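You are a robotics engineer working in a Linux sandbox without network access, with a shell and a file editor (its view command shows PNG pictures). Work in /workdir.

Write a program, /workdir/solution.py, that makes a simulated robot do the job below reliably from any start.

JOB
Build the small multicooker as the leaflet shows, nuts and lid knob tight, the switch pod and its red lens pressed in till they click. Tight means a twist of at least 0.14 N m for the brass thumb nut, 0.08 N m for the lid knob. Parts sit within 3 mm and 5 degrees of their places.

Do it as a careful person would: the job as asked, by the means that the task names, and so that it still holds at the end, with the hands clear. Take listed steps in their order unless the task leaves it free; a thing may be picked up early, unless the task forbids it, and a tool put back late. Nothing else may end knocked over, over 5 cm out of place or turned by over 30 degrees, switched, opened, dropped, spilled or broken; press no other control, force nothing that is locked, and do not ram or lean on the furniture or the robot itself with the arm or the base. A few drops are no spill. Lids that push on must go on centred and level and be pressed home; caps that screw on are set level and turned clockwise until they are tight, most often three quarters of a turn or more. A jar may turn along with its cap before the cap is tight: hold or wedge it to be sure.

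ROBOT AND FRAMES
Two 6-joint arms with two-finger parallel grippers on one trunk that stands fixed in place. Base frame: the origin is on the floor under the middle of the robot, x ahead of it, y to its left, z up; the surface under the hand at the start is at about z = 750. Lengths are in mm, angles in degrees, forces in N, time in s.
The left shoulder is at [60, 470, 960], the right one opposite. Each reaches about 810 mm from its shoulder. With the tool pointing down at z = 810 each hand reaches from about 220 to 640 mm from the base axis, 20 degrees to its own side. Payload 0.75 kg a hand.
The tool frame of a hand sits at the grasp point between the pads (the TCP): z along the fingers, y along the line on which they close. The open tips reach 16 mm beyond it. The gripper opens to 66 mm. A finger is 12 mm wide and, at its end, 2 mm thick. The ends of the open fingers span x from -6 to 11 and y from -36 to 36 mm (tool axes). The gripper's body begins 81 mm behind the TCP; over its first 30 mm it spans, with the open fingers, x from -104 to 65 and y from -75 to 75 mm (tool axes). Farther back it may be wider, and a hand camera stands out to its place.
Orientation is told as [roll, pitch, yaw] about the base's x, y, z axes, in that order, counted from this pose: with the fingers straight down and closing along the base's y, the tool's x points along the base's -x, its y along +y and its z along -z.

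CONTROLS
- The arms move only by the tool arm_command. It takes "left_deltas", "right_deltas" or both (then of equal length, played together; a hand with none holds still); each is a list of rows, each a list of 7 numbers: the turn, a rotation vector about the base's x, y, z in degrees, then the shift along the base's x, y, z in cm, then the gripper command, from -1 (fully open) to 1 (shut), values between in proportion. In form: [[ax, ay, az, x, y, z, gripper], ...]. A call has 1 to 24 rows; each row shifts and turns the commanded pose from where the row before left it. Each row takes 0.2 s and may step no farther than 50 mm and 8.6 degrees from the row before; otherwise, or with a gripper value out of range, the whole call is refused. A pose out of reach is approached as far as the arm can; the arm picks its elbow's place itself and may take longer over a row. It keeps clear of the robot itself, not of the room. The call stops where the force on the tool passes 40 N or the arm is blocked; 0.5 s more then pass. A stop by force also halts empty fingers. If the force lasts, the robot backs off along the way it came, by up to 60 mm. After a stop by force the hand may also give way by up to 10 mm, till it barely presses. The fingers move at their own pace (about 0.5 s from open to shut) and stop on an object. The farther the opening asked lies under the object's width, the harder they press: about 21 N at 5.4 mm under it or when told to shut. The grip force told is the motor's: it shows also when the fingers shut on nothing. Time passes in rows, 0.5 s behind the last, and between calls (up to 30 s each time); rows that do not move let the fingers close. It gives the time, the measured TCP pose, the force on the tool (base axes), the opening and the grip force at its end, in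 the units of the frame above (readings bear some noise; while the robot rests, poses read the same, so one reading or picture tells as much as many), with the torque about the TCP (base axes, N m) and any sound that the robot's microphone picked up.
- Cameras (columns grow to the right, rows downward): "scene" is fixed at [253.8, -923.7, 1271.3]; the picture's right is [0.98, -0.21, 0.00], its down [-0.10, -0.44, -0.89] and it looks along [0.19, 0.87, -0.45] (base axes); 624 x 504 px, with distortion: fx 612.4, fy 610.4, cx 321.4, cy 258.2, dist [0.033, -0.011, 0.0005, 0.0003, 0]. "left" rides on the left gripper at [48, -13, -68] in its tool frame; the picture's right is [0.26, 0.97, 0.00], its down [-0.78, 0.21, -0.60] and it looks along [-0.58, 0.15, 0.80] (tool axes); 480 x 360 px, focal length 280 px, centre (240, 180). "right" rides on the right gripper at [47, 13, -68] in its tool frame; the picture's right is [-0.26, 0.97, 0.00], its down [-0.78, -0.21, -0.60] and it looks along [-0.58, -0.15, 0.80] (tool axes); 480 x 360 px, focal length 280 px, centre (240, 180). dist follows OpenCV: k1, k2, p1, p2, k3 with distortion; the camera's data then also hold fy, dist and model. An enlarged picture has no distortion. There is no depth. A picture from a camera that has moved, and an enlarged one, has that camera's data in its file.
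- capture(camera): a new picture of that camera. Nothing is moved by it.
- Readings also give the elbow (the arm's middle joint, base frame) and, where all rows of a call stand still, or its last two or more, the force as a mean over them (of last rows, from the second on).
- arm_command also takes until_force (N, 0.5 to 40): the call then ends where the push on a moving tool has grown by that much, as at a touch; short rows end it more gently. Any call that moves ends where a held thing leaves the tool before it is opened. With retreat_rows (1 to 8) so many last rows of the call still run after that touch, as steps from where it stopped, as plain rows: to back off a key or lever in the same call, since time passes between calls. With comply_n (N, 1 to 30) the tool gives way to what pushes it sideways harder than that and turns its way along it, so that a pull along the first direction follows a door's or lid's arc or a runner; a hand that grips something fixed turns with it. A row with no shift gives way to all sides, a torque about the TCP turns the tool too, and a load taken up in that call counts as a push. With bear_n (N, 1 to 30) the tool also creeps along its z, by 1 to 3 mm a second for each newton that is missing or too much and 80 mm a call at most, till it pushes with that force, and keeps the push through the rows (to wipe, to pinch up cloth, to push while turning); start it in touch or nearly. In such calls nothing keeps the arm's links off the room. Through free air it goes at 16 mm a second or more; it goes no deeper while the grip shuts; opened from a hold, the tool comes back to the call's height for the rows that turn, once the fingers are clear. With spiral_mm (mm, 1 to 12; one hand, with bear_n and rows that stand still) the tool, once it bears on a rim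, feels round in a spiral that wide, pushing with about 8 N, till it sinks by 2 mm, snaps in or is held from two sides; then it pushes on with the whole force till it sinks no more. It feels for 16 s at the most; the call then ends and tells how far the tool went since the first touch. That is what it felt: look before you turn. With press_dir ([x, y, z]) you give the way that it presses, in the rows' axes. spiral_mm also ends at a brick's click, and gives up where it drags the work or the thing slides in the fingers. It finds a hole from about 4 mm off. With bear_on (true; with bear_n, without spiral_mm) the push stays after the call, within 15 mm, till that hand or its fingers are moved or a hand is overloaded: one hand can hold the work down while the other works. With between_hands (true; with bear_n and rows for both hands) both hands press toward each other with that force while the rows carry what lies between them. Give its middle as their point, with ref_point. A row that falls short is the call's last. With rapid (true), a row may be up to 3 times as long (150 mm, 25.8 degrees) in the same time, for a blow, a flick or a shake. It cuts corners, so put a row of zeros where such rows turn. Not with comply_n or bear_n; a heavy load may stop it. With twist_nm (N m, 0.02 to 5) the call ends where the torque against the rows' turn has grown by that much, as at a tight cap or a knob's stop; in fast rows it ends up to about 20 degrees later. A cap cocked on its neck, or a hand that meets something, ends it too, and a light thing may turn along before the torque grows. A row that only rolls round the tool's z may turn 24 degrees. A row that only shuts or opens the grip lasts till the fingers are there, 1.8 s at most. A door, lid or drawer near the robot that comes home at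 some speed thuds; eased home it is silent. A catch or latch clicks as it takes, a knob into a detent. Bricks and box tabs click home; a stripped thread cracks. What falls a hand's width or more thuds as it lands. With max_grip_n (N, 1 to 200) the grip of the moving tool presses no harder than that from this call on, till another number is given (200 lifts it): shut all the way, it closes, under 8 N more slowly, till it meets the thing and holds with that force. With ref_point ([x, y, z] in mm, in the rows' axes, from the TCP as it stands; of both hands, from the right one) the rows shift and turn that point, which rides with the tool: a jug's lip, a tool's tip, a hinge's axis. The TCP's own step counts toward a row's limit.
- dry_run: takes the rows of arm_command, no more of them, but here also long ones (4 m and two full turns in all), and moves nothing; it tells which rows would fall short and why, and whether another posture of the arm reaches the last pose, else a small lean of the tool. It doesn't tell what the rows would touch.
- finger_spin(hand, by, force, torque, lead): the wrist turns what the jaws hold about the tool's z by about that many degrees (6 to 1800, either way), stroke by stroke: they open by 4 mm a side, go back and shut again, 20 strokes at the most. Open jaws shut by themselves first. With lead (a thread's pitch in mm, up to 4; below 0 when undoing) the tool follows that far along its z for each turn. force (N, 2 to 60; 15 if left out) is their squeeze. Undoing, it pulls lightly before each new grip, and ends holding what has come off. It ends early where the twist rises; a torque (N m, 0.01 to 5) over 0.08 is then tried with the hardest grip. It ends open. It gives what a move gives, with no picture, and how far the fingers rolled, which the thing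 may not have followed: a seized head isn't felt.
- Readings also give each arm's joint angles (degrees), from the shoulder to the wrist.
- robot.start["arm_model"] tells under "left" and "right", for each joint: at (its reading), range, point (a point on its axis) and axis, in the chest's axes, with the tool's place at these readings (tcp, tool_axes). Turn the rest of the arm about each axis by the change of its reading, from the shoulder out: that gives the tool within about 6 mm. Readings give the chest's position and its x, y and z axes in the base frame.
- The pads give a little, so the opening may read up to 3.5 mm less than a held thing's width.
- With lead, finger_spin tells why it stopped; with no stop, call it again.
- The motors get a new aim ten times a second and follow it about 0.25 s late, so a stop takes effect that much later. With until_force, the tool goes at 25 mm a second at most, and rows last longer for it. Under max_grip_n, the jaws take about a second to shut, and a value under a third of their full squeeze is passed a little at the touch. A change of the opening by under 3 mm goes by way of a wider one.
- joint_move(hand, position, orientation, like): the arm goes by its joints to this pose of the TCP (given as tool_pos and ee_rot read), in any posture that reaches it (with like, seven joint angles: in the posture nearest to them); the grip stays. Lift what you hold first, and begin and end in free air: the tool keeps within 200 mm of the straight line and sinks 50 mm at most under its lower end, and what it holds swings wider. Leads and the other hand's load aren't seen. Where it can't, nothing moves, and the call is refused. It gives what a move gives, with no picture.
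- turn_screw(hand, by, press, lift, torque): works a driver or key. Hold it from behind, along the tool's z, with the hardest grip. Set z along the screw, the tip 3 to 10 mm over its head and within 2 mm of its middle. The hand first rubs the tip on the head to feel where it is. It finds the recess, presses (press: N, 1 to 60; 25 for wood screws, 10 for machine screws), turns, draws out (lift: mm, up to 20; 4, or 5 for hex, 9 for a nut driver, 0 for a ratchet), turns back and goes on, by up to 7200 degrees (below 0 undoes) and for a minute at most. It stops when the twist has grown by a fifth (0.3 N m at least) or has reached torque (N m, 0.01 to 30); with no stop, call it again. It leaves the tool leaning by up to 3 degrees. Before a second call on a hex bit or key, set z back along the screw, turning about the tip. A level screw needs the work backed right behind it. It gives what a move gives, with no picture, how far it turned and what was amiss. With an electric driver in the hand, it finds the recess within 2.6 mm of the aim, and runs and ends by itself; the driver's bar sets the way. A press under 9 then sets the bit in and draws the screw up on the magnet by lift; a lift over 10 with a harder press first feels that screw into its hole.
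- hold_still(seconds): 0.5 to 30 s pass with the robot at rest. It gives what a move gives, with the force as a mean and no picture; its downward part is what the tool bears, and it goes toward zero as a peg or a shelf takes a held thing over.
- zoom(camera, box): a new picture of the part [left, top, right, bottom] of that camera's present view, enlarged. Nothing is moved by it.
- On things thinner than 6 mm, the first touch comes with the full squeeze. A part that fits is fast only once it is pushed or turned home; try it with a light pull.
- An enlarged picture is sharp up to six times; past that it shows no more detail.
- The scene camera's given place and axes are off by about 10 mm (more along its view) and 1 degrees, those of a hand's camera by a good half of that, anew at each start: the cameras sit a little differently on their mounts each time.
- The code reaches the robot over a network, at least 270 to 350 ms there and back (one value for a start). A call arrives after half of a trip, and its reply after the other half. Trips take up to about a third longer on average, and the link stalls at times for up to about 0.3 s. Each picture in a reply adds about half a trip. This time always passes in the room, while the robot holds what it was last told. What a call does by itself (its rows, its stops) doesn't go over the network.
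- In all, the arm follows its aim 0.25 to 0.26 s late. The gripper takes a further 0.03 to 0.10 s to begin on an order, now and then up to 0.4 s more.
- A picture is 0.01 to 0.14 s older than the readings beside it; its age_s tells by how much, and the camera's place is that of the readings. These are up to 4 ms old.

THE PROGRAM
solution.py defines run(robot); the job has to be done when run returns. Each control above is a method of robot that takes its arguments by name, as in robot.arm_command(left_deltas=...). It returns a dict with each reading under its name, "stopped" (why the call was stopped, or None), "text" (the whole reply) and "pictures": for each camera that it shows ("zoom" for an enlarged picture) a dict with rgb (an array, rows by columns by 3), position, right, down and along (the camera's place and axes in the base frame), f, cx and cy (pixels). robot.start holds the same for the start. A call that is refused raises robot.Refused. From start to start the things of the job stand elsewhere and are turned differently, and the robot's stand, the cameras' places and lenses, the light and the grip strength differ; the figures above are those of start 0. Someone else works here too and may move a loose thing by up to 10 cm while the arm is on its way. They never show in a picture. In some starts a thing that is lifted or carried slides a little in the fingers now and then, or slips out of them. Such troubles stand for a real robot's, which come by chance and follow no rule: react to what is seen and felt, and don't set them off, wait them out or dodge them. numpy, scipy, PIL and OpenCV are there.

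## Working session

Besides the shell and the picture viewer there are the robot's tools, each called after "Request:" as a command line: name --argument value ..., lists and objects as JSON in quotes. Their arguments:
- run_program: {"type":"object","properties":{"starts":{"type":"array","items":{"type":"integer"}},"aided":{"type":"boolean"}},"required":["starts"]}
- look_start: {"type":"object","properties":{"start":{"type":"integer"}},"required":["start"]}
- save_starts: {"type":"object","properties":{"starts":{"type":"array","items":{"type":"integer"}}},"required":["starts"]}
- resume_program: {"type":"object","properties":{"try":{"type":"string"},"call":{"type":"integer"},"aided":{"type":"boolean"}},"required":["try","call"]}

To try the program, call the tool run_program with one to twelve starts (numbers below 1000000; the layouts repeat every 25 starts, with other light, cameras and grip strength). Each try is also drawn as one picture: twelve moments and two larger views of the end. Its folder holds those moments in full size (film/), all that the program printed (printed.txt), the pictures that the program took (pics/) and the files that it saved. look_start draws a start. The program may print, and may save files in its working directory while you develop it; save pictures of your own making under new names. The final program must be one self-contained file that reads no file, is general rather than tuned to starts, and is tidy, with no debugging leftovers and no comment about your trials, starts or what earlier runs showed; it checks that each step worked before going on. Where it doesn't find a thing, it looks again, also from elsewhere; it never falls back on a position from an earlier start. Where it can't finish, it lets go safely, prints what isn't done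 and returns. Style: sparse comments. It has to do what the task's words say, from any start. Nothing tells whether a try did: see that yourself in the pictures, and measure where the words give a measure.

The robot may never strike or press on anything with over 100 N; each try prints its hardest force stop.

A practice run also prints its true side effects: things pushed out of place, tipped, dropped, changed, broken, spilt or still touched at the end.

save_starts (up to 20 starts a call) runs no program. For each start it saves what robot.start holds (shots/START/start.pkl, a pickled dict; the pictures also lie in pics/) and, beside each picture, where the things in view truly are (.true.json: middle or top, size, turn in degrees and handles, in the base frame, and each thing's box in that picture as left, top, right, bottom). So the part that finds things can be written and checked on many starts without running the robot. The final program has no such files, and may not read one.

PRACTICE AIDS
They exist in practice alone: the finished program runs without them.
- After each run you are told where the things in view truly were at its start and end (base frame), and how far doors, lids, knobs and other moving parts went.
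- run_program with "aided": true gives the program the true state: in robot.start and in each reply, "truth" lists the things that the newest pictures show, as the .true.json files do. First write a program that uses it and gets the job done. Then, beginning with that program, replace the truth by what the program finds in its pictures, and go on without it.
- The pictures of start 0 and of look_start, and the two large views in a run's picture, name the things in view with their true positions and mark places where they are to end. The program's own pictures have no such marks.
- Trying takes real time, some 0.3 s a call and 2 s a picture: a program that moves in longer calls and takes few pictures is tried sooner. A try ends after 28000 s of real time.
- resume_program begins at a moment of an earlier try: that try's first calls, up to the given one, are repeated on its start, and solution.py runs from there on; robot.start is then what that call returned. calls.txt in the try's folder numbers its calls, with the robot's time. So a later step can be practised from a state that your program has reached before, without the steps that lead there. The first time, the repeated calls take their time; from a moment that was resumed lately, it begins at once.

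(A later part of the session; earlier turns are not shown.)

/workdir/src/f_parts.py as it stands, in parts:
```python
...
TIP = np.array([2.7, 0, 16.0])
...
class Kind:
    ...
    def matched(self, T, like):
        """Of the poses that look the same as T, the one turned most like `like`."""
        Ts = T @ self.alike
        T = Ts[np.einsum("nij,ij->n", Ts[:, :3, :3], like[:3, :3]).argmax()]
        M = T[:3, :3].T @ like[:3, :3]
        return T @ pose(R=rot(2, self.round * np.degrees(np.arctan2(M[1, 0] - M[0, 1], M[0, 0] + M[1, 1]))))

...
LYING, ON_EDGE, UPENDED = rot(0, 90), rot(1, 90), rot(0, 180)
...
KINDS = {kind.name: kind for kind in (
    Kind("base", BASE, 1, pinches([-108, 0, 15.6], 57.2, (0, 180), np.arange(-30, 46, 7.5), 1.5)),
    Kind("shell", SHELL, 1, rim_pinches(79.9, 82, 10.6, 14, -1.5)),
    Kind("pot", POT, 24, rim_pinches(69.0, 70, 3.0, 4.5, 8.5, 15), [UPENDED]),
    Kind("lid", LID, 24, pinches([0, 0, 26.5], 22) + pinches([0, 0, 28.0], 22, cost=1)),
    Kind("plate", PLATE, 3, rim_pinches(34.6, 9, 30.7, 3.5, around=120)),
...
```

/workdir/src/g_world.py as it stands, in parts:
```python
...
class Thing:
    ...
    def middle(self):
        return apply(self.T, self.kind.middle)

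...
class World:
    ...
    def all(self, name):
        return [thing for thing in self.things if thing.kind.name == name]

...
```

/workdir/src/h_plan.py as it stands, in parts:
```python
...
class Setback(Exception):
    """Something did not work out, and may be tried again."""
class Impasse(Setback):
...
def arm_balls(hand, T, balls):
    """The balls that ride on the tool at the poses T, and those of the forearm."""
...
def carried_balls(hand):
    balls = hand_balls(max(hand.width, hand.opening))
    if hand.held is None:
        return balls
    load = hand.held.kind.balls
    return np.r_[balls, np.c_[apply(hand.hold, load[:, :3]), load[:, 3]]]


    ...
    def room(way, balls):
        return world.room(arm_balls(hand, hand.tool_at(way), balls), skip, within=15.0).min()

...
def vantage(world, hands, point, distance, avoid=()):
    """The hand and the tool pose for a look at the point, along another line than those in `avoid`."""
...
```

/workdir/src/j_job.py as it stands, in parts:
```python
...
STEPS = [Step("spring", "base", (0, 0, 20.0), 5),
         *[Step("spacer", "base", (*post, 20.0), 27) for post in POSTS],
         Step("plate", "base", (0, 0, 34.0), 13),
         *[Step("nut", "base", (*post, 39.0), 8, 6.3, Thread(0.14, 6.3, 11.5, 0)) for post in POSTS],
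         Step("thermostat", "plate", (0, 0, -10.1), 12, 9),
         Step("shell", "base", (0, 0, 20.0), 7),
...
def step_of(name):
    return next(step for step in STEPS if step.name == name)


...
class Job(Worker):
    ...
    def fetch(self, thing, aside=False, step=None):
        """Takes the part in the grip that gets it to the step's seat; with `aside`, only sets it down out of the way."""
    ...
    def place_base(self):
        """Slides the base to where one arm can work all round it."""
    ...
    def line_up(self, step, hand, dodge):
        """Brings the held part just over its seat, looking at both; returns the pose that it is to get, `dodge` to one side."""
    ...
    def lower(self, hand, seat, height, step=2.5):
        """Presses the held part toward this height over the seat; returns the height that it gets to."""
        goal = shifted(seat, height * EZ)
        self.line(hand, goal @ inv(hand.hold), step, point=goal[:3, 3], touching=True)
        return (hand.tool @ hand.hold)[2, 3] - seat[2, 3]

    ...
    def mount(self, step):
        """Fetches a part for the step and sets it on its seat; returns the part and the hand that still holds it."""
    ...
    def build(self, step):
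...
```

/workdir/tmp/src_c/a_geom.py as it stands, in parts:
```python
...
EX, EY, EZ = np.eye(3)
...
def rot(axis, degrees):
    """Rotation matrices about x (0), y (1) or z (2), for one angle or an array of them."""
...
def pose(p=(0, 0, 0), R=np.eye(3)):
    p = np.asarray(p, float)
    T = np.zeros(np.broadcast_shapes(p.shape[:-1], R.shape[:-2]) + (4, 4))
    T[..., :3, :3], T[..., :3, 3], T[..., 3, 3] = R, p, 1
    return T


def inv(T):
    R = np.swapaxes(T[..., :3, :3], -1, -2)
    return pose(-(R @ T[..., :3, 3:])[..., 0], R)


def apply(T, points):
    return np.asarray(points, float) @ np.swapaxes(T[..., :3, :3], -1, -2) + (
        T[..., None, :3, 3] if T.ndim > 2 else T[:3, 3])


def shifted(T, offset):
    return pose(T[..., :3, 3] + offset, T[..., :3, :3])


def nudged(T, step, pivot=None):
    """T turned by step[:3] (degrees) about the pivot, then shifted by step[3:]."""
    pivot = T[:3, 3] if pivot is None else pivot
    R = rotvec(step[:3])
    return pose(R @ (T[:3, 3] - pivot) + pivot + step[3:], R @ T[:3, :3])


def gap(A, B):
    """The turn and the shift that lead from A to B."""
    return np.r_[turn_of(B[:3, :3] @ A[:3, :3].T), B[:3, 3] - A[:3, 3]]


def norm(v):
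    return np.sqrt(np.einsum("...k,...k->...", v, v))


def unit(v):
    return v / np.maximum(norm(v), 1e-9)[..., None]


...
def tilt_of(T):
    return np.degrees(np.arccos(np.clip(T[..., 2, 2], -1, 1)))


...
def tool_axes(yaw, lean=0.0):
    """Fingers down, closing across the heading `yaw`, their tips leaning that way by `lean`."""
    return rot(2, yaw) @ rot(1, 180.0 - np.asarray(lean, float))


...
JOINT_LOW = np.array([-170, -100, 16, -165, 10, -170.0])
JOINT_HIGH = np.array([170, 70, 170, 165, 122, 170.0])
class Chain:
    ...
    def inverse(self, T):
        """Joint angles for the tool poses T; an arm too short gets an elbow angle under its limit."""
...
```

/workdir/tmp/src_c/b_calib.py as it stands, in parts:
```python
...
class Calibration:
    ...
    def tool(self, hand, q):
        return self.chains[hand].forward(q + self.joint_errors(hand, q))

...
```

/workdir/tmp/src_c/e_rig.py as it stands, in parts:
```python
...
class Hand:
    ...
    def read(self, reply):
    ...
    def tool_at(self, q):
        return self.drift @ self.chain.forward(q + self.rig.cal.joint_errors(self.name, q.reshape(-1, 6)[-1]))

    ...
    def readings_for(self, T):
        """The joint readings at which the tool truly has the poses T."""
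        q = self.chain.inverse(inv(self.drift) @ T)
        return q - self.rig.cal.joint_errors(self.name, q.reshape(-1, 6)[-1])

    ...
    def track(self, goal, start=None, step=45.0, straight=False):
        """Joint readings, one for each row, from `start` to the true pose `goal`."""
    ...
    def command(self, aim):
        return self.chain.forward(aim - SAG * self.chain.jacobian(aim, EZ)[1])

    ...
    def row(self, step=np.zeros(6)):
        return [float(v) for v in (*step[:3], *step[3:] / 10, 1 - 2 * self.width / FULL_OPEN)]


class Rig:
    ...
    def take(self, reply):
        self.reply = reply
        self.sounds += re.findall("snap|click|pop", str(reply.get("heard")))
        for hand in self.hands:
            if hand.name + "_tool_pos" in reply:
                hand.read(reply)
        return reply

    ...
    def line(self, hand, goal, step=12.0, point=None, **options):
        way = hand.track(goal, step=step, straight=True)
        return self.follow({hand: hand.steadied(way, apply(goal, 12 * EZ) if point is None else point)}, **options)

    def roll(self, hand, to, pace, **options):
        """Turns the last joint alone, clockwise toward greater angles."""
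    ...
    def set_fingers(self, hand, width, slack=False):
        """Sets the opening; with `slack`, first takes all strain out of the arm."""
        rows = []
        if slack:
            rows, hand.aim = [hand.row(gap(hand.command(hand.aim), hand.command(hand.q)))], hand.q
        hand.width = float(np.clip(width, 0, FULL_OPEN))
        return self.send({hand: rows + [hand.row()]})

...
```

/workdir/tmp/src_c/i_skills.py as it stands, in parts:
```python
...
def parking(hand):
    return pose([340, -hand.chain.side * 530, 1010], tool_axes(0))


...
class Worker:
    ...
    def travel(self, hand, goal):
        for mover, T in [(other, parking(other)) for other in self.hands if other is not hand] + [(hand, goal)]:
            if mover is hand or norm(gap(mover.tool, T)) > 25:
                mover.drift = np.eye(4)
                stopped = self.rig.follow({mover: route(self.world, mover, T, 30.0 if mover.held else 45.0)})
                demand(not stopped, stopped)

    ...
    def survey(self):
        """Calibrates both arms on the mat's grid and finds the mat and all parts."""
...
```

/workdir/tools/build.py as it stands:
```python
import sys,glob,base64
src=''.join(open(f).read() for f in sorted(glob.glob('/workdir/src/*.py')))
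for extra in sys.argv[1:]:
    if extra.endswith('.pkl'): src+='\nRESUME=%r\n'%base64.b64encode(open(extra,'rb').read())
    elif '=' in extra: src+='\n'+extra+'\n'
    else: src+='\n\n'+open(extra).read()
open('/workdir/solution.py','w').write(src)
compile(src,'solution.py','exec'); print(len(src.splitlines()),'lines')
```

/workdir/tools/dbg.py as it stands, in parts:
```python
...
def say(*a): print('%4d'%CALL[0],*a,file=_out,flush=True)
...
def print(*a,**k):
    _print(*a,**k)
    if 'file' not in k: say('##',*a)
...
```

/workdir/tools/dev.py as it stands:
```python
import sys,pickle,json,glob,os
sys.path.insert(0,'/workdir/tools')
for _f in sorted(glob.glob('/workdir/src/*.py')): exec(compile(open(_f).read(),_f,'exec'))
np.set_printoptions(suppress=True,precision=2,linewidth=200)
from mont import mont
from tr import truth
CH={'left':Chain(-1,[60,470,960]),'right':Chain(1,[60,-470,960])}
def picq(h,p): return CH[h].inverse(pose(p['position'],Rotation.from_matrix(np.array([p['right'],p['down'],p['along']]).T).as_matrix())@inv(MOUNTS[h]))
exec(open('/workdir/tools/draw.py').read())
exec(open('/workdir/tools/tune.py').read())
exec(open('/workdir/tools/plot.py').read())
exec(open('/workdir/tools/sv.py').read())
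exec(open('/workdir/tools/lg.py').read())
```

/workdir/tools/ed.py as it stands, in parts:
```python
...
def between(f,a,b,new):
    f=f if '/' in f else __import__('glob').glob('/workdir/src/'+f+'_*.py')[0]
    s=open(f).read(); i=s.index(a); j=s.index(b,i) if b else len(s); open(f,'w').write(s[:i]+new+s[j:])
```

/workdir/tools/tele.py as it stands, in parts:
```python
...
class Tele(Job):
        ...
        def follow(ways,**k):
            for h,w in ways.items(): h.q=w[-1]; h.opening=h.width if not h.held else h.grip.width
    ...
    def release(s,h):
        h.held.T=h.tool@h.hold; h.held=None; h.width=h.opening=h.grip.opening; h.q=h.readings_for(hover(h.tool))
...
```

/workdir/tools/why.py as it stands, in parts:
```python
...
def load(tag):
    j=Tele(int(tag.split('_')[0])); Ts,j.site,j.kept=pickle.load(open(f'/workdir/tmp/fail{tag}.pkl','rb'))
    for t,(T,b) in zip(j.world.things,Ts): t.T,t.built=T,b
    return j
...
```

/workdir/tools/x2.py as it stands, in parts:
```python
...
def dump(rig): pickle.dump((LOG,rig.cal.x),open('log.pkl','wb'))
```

View /workdir/tmp/m.png

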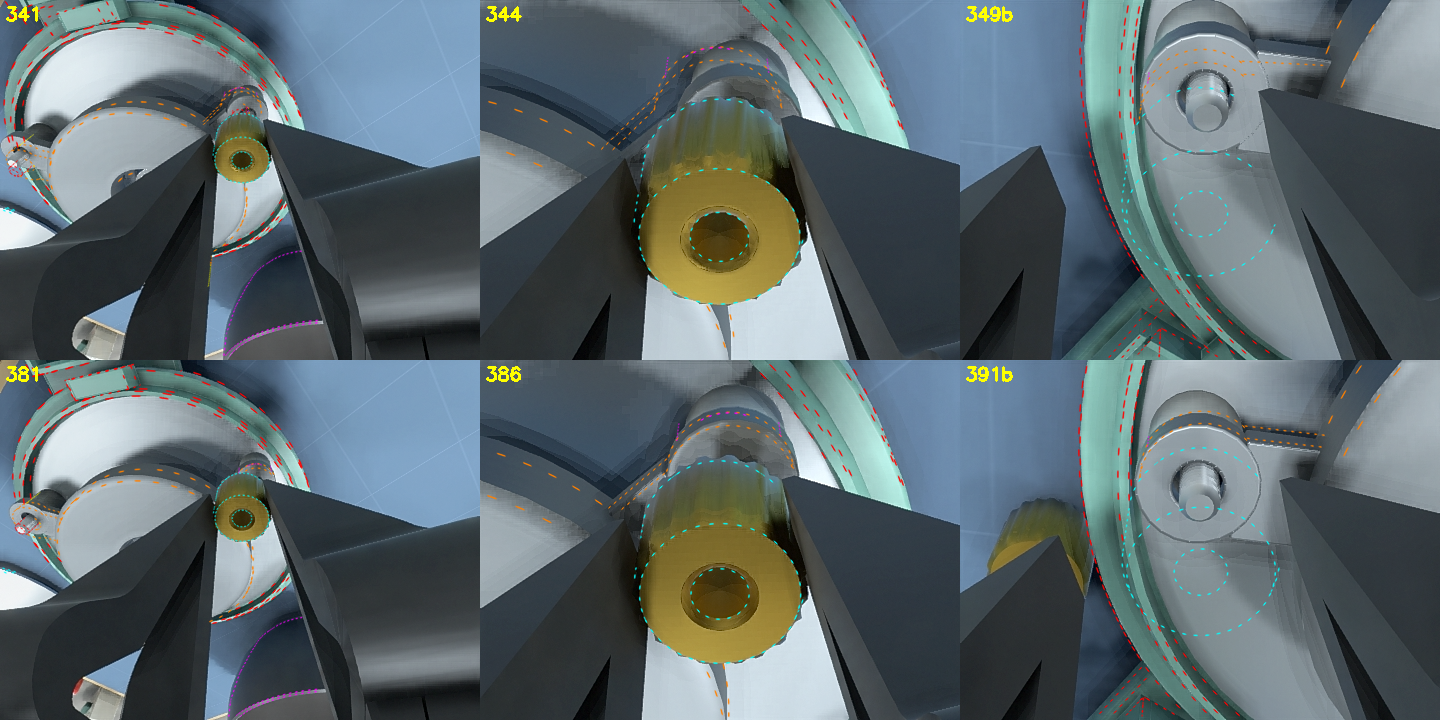

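```bash
cd /workdir && cp -r src tmp/src_d && cat tools/ed.py && cat > tmp/e1.py <<'E'
exec(open('tools/ed.py').read())
between('h','def route(','def vantage(','''def climb(hand, T, height):
    """Two poses over T: straight up while the elbow stays bent, then at the height and drawn in as far as need be."""
    rise, inward = max(height - T[2, 3], 0), unit((hand.chain.shoulder - T[:3, 3]) * [1, 1, 0])
    bent = min(30, hand.readings_for(T)[2] - 1)
    ups = shifted(T, np.linspace(rise, 0, 30)[:, None] * EZ)
    ins = shifted(ups[0], np.arange(0, 300, 5.0)[:, None] * inward)
    return [Ts[np.argmax(hand.readings_for(Ts)[:, 2] > bent)] for Ts in (ups, ins)]


def route(world, hand, goal, step):
    """Joint readings that lead up, across and down to the goal, no higher than need be."""
    balls, bent = carried_balls(hand), min(26, hand.q[2] - 3, hand.readings_for(goal)[2] - 3)

    def through(q, poses, pace, straight):
        way = [q]
        for k, T in enumerate(poses):
            if norm(gap(hand.tool_at(way[-1]), T)) > 2 or k == len(poses) - 1:
                leg = np.clip(hand.track(T, way[-1], pace, straight or k != len(poses) // 2), JOINT_LOW, JOINT_HIGH)
                way += [*leg, leg[-1]]
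        return np.array(way)

    best = -np.inf, None
    for height in np.arange(min(hand.tool[2, 3], goal[2, 3]), 1150, 20.0):
        poses = climb(hand, hand.tool, height) + climb(hand, goal, height)[::-1]
        top = hand.track(poses[0], straight=True)[-1]
        for straight in (True, False)[hand.held is None:]:
            way = through(top, poses[1:], 15.0, straight)
            if np.abs(np.diff(way, axis=0)).max() < 20 and way[:, 2].min() > bent:
                least = world.room(arm_balls(hand, hand.tool_at(way), balls), [hand.held], 15.0).min()
                best = max(best, (least, poses, straight), key=lambda found: found[0])
        if best[0] > 12:
            break
    if best[0] < 2:
        raise Setback("there is no free way for the %s arm" % hand.name)
    way = through(hand.q, best[1], step, best[2])
    return np.r_[way[1:], hand.track(goal, way[-1], min(step, 30.0), True)]


''')
E
python tmp/e1.py; cat > tmp/exp1.py <<'E'
import random
def tr(job,*names):
    r=job.rig.robot.capture(camera='scene')
    say('TRUTH',[(t['name'],t.get('centre'),t.get('tilt'),t.get('yaw')) for t in r.get('truth',[]) if any(n in t['name'] for n in names)])
def trh(job,h,*names):
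    r=job.rig.robot.capture(camera=h.name)
    say('TRUTH',[(t['name'],t.get('centre'),t.get('tilt'),t.get('yaw')) for t in r.get('truth',[]) if any(n in t['name'] for n in names)])
def body(job):
    rig=job.rig; L,R=job.hands; out=[]
    rig.follow({h:h.track(parking(h)) for h in job.hands})
    rs=np.random.RandomState(1); n=0
    while n<150:
        h=job.hands[n%2]; s=-h.chain.side
        Rm=rot(2,rs.uniform(0,360))@rot(1,rs.choice([0,0,10,20,35,50]))@tool_axes(rs.uniform(0,360))
        y=s*rs.uniform(-60,420); down=n%3==0
        h.width=rs.choice([25,66])
        if down: x=rs.uniform(120,230); A=pose([x,y,1000],Rm); B=pose([x,y,770],Rm)
        else: z=rs.uniform(765,900); A=pose([400,y,z],Rm); B=pose([110,y,z],Rm)
        Ts=np.array([nudged(A,gap(A,B)*k) for k in np.linspace(0,1,8)]); q=h.chain.inverse(Ts)
        if not (np.all(q>JOINT_LOW+[0,0,14,60,5,10]) and np.all(q<JOINT_HIGH-[0,0,15,60,5,10])): continue
        n+=1; c=h.command(h.aim); M=pose([420,s*250,950],Rm)
        r=rig.robot.dry_run(**{h.name+'_deltas':[h.row(gap(c,M)),h.row(gap(M,A)),h.row(gap(A,B))]})
        out.append((h.name,h.width,A,B,r['text']))
    _pk.dump(out,open('body.pkl','wb'))
    h=L; h.width=66
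    rig.follow({h:h.track(pose([300,76,800],tool_axes(-170)))})
    for d in (-4,-4,-4,-4,4,4,4,4):
        r=rig.take(rig.robot.arm_command(left_deltas=[[0,0,0,d,0,0,-1],[0,0,0,0,0,0,-1]])); say(d,r['text'].replace('\n',' | ')[:150],'...',[l for l in r['text'].split('\n') if not l.startswith(('left_','right_','chest','time'))])
    h.aim=h.q
    rig.follow({h:h.track(pose([520,200,900],tool_axes(0)))})
    for d in (4,4,4,4,-4,-4,-4,-4):
        r=rig.take(rig.robot.arm_command(left_deltas=[[0,0,0,d,0,0,-1],[0,0,0,0,0,0,-1]])); say(d,r['text'].replace('\n',' | ')[:150],'...',[l for l in r['text'].split('\n') if not l.startswith(('left_','right_','chest','time'))])
def nuts(job,flip):
    job.survey(); job.place_base(); W=job.world
    K=KINDS['nut']; K.alike=K.alike[:24]; K.reversible=False
    for k,step in enumerate(STEPS[5:7]):
        loose=[t for t in W.all('nut') if not t.built]
        t=max(loose,key=lambda t:abs(np.sin(np.radians(tilt_of(t.T))))-t.middle[0]/2000)
        if tilt_of(t.T)>135: t.T=t.T@pose(2*K.middle,rot(0,180))
        if flip and k==0:
            t.T=t.T@pose(2*K.middle,rot(0,180))
            K.rests=[np.eye(3),LYING,UPENDED]
        move=job.fetch(t,step=step); h=move.hand
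        job.travel(h,shifted(move.goal,(step.entry-step.free+12)*EZ)@inv(h.hold))
        seat=job.line_up(step,h,0); trh(job,h,'nut')
        for z in (4.3,0,-4):
            say('height',job.lower(h,seat,z)); trh(job,h,'nut')
        job.lower(h,seat,4.3)
        job.rig.roll(h,min(h.spin+120,160),12); trh(job,h,'nut')
        job.release(h); t.built=True; trh(job,h,'nut')
def latch(job,mode):
    job.survey(); job.place_base(); W=job.world; rig=job.rig
    job.build(step_of('pod'))
    step=step_of('lens'); t,h=job.mount(step); seat=job.seat(step); seat=t.kind.matched(seat,h.tool@h.hold)
    rig.sounds=[]
    for cycle in range(2):
        for z in range(2,26,3):
            say('pull',z,job.lower(h,seat,z),rig.sounds); 
            if 'pop' in rig.sounds: break
        trh(job,h,'pod','lens'); rig.sounds=[]
        for z in (0,-3,-6,-9,-12):
            say('press',z,job.lower(h,seat,z),rig.sounds)
        trh(job,h,'pod','lens'); rig.sounds=[]
        job.lower(h,seat,0)
    for d in (2,4,6,8,10):
        say('side',d,job.lower(h,shifted(seat,d*np.array([mode,1-mode,0])),-2),rig.sounds)
        if 'pop' in rig.sounds: break
    trh(job,h,'pod','lens')
    job.release(h); trh(job,h,'pod','lens'); rig.sounds=[]
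    rig.set_fingers(h,0); h.width=0
    top=pose(apply(seat,[0,0,21])-h.tool[:3,:3]@TIP,h.tool[:3,:3])
    job.line(h,shifted(top,10*EZ))
    for z in (0,-3,-6,-9,-12):
        job.line(h,shifted(top,z*EZ),3.0,touching=True); say('poke',z,rig.sounds)
    trh(job,h,'pod','lens')
    job.line(h,shifted(top,40*EZ))
def main(job):
    S=job.rig.robot.start; key=round(S['left_tool_pos'][1],0); say('key',S['left_tool_pos'])
    EXP[min(EXP,key=lambda k:norm(np.array(k)-S['left_tool_pos']))](job)
E
python - <<'E' >> tmp/exp1.py
import pickle
P={s:tuple(pickle.load(open('/workdir/shots/%d/start.pkl'%s,'rb'))['left_tool_pos']) for s in (0,3,6,10,5,2)}
print('EXP={%r:body,%r:lambda j:nuts(j,0),%r:lambda j:nuts(j,0),%r:lambda j:nuts(j,1),%r:lambda j:latch(j,0),%r:lambda j:latch(j,1)}'%(P[2],P[3],P[6],P[10],P[5],P[0]))
E
tail -1 tmp/exp1.py; python tools/build.py tools/dbg.py STRICT=3 tmp/exp1.py; cat tools/tele.py | head -70
```

```text
def sub(f,a,b,n=1):
    f=f if '/' in f else __import__('glob').glob('/workdir/src/'+f+'_*.py')[0]
    s=open(f).read(); assert s.count(a)>=1,(f,a); open(f,'w').write(s.replace(a,b,n))
def between(f,a,b,new):
    f=f if '/' in f else __import__('glob').glob('/workdir/src/'+f+'_*.py')[0]
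    s=open(f).read(); i=s.index(a); j=s.index(b,i) if b else len(s); open(f,'w').write(s[:i]+new+s[j:])
EXP={(318.9, 152.8, 1024.5):body,(325.1, 138.5, 1018.4):lambda j:nuts(j,0),(289.0, 3.9, 1034.5):lambda j:nuts(j,0),(329.0, 129.0, 1011.7):lambda j:nuts(j,1),(340.5, 243.4, 1100.6):lambda j:latch(j,0),(400.0, 237.1, 1032.1):lambda j:latch(j,1)}
2618 lines
# tele.py starts... : plans the whole job with teleporting skills
exec(open('/workdir/tools/dev.py').read())
import time
exec(open('/workdir/tools/worlds.py').read()); exec(open('/workdir/tools/top.py').read())
np.set_printoptions(precision=0)
class FakeRobot:
    def __init__(s,k): s.start=pickle.load(open(f'/workdir/shots/{k}/start.pkl','rb'))
class Tele(Job):
    def __init__(s,k,shift=(0,0)):
        super().__init__(FakeRobot(k%12)); s.rig.cal.x=pickle.load(open(f'/workdir/tmp/sv{k%12}.pkl','rb'))[1]; W=s.world=true_world(k) if k<12 else random_world(k); s.out=[]
        s.missing=[t.kind.name for t in W.things if t.T is None]
        W.things=[t for t in W.things if t.T is not None]; W.fence_leaflet()
        for h in s.hands: h.q=h.readings_for(parking(h))
        def follow(ways,**k):
            for h,w in ways.items(): h.q=w[-1]; h.opening=h.width if not h.held else h.grip.width
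        s.rig.follow=follow
    def note(s,*a): s.out.append(' '.join(map(str,a)))
    def pick(s,t,m):
        h=m.hand; h.width=h.opening=m.grip.opening; s.travel(h,hover(t.T@m.grip.T)); h.q=h.readings_for(t.T@m.grip.T); h.grip=m.grip; h.held=t; h.hold=h.taken=inv(m.grip.T); h.opening=m.grip.width; h.width=0
        b=m.goal@m.grip.T
        s.note('%s:%s(t%.0f>%.0f e%.0f>%.0f%s)%s'%(t.kind.name,h.name[0],180-tilt_of(h.tool),180-tilt_of(b),h.q[2],h.readings_for(b)[2],' sk%.0f'%np.degrees(np.arcsin(abs(h.tool[2,1]))) if abs(h.tool[2,1])>.1 else '','' if m.final else '>%s'%m.goal[:2,3].round())); return True
    def release(s,h):
        h.held.T=h.tool@h.hold; h.held=None; h.width=h.opening=h.grip.opening; h.q=h.readings_for(hover(h.tool))
    def lay(s,t,m):
        s.travel(m.hand,shifted(m.goal,14*EZ)@inv(m.hand.hold)); m.hand.q=m.hand.readings_for(m.goal@inv(m.hand.hold)); s.release(m.hand); t.T=m.goal
    def confirm(s,*a): return True
    def insert(s,st,h): h.q=h.readings_for(h.held.kind.matched(s.seat(st),h.tool@h.hold)@inv(h.hold))
    def screw(s,w): r=np.array(s.roll_range(w.hand,w.tool)); r[1]-r[0]<300 and s.note('roll',r)
    def inspect(s,st,t,h): s.look_at(t.middle,130+t.shape.radius); t.T=s.seat(st); return True
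    def regain(s):
        e=sys.exc_info()[1]; raise e
    rig_latched=True
Rig.latched=True
def sim(k,shift=(0,0)):
    j=Tele(k,shift); t0=time.time(); res='ok'
    for i,st in enumerate(STEPS):
        if not [t for t in j.world.all(st.name) if not t.built]: continue
        try: j.build(st); j.done+=1
        except Setback as e:
            j.note('\n   FAIL',st.name,e,'\n'); res='FAIL'; cv2.imwrite(f'/workdir/tmp/fail{k}_{i}.png',top(j.world,j.site,tag='%d %s'%(k,str(e)[:40]))[...,::-1]); pickle.dump(([(t.T,t.built) for t in j.world.things],j.site,j.kept),open(f'/workdir/tmp/fail{k}_{i}.pkl','wb'))
            t=[t for t in j.world.all(st.name) if not t.built][0]; j.base.built=True; j.site=j.base.T; t.T=j.seat(st); t.built=True
            for h in j.hands: h.held=None; h.q=h.readings_for(parking(h))
    print('== start',k,res,'origin',j.world.origin[:2],'site',j.site[:2,3],round(heading(j.site[:3,0])),'missing',j.missing,'%.0fs'%(time.time()-t0)); print('  ',' '.join(j.out if 'v' in sys.argv else [o for o in j.out if o[0] in '\nr' or max(map(int,re.findall(r'[t>](\d+)[> ]',o)[:2]))>44 or min(map(int,re.search(r'e(\d+)>(\d+)',o).groups()))<36]),len(j.out),flush=True)
if __name__=='__main__':
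    for k in sys.argv[1:]: k.isdigit() and sim(int(k))
```

```bash
cd /workdir && ls && wc -l src/*.py && cat tmp/exp1.py && ls runs | tail -5
```

```text
pics
runs
shots
solution.py
src
start0
tmp
tools
trace.txt
   151 src/a_geom.py
   201 src/b_calib.py
   196 src/c_solids.py
   174 src/d_view.py
   187 src/e_rig.py
   199 src/f_parts.py
   272 src/g_world.py
   302 src/h_plan.py
   236 src/i_skills.py
   482 src/j_job.py
  2400 total
import random
def tr(job,*names):
    r=job.rig.robot.capture(camera='scene')
    say('TRUTH',[(t['name'],t.get('centre'),t.get('tilt'),t.get('yaw')) for t in r.get('truth',[]) if any(n in t['name'] for n in names)])
def trh(job,h,*names):
    r=job.rig.robot.capture(camera=h.name)
    say('TRUTH',[(t['name'],t.get('centre'),t.get('tilt'),t.get('yaw')) for t in r.get('truth',[]) if any(n in t['name'] for n in names)])
def body(job):
    rig=job.rig; L,R=job.hands; out=[]
    rig.follow({h:h.track(parking(h)) for h in job.hands})
    rs=np.random.RandomState(1); n=0
    while n<150:
        h=job.hands[n%2]; s=-h.chain.side
        Rm=rot(2,rs.uniform(0,360))@rot(1,rs.choice([0,0,10,20,35,50]))@tool_axes(rs.uniform(0,360))
        y=s*rs.uniform(-60,420); down=n%3==0
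        h.width=rs.choice([25,66])
        if down: x=rs.uniform(120,230); A=pose([x,y,1000],Rm); B=pose([x,y,770],Rm)
        else: z=rs.uniform(765,900); A=pose([400,y,z],Rm); B=pose([110,y,z],Rm)
        Ts=np.array([nudged(A,gap(A,B)*k) for k in np.linspace(0,1,8)]); q=h.chain.inverse(Ts)
        if not (np.all(q>JOINT_LOW+[0,0,14,60,5,10]) and np.all(q<JOINT_HIGH-[0,0,15,60,5,10])): continue
        n+=1; c=h.command(h.aim); M=pose([420,s*250,950],Rm)
        r=rig.robot.dry_run(**{h.name+'_deltas':[h.row(gap(c,M)),h.row(gap(M,A)),h.row(gap(A,B))]})
        out.append((h.name,h.width,A,B,r['text']))
    _pk.dump(out,open('body.pkl','wb'))
    h=L; h.width=66
    rig.follow({h:h.track(pose([300,76,800],tool_axes(-170)))})
    for d in (-4,-4,-4,-4,4,4,4,4):
        r=rig.take(rig.robot.arm_command(left_deltas=[[0,0,0,d,0,0,-1],[0,0,0,0,0,0,-1]])); say(d,r['text'].replace('\n',' | ')[:150],'...',[l for l in r['text'].split('\n') if not l.startswith(('left_','right_','chest','time'))])
    h.aim=h.q
    rig.follow({h:h.track(pose([520,200,900],tool_axes(0)))})
    for d in (4,4,4,4,-4,-4,-4,-4):
        r=rig.take(rig.robot.arm_command(left_deltas=[[0,0,0,d,0,0,-1],[0,0,0,0,0,0,-1]])); say(d,r['text'].replace('\n',' | ')[:150],'...',[l for l in r['text'].split('\n') if not l.startswith(('left_','right_','chest','time'))])
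def nuts(job,flip):
    job.survey(); job.place_base(); W=job.world
    K=KINDS['nut']; K.alike=K.alike[:24]; K.reversible=False
    for k,step in enumerate(STEPS[5:7]):
        loose=[t for t in W.all('nut') if not t.built]
        t=max(loose,key=lambda t:abs(np.sin(np.radians(tilt_of(t.T))))-t.middle[0]/2000)
        if tilt_of(t.T)>135: t.T=t.T@pose(2*K.middle,rot(0,180))
        if flip and k==0:
            t.T=t.T@pose(2*K.middle,rot(0,180))
            K.rests=[np.eye(3),LYING,UPENDED]
        move=job.fetch(t,step=step); h=move.hand
        job.travel(h,shifted(move.goal,(step.entry-step.free+12)*EZ)@inv(h.hold))
        seat=job.line_up(step,h,0); trh(job,h,'nut')
        for z in (4.3,0,-4):
            say('height',job.lower(h,seat,z)); trh(job,h,'nut')
        job.lower(h,seat,4.3)
        job.rig.roll(h,min(h.spin+120,160),12); trh(job,h,'nut')
        job.release(h); t.built=True; trh(job,h,'nut')
def latch(job,mode):
    job.survey(); job.place_base(); W=job.world; rig=job.rig
    job.build(step_of('pod'))
    step=step_of('lens'); t,h=job.mount(step); seat=job.seat(step); seat=t.kind.matched(seat,h.tool@h.hold)
    rig.sounds=[]
    for cycle in range(2):
        for z in range(2,26,3):
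            say('pull',z,job.lower(h,seat,z),rig.sounds); 
            if 'pop' in rig.sounds: break
        trh(job,h,'pod','lens'); rig.sounds=[]
        for z in (0,-3,-6,-9,-12):
            say('press',z,job.lower(h,seat,z),rig.sounds)
        trh(job,h,'pod','lens'); rig.sounds=[]
        job.lower(h,seat,0)
    for d in (2,4,6,8,10):
        say('side',d,job.lower(h,shifted(seat,d*np.array([mode,1-mode,0])),-2),rig.sounds)
        if 'pop' in rig.sounds: break
    trh(job,h,'pod','lens')
    job.release(h); trh(job,h,'pod','lens'); rig.sounds=[]
    rig.set_fingers(h,0); h.width=0
    top=pose(apply(seat,[0,0,21])-h.tool[:3,:3]@TIP,h.tool[:3,:3])
    job.line(h,shifted(top,10*EZ))
    for z in (0,-3,-6,-9,-12):
        job.line(h,shifted(top,z*EZ),3.0,touching=True); say('poke',z,rig.sounds)
    trh(job,h,'pod','lens')
    job.line(h,shifted(top,40*EZ))
def main(job):
    S=job.rig.robot.start; key=round(S['left_tool_pos'][1],0); say('key',S['left_tool_pos'])
    EXP[min(EXP,key=lambda k:norm(np.array(k)-S['left_tool_pos']))](job)
EXP={(318.9, 152.8, 1024.5):body,(325.1, 138.5, 1018.4):lambda j:nuts(j,0),(289.0, 3.9, 1034.5):lambda j:nuts(j,0),(329.0, 129.0, 1011.7):lambda j:nuts(j,1),(340.5, 243.4, 1100.6):lambda j:latch(j,0),(400.0, 237.1, 1032.1):lambda j:latch(j,1)}
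040_start6
040_start7
040_start8
040_start9
041_start0
```

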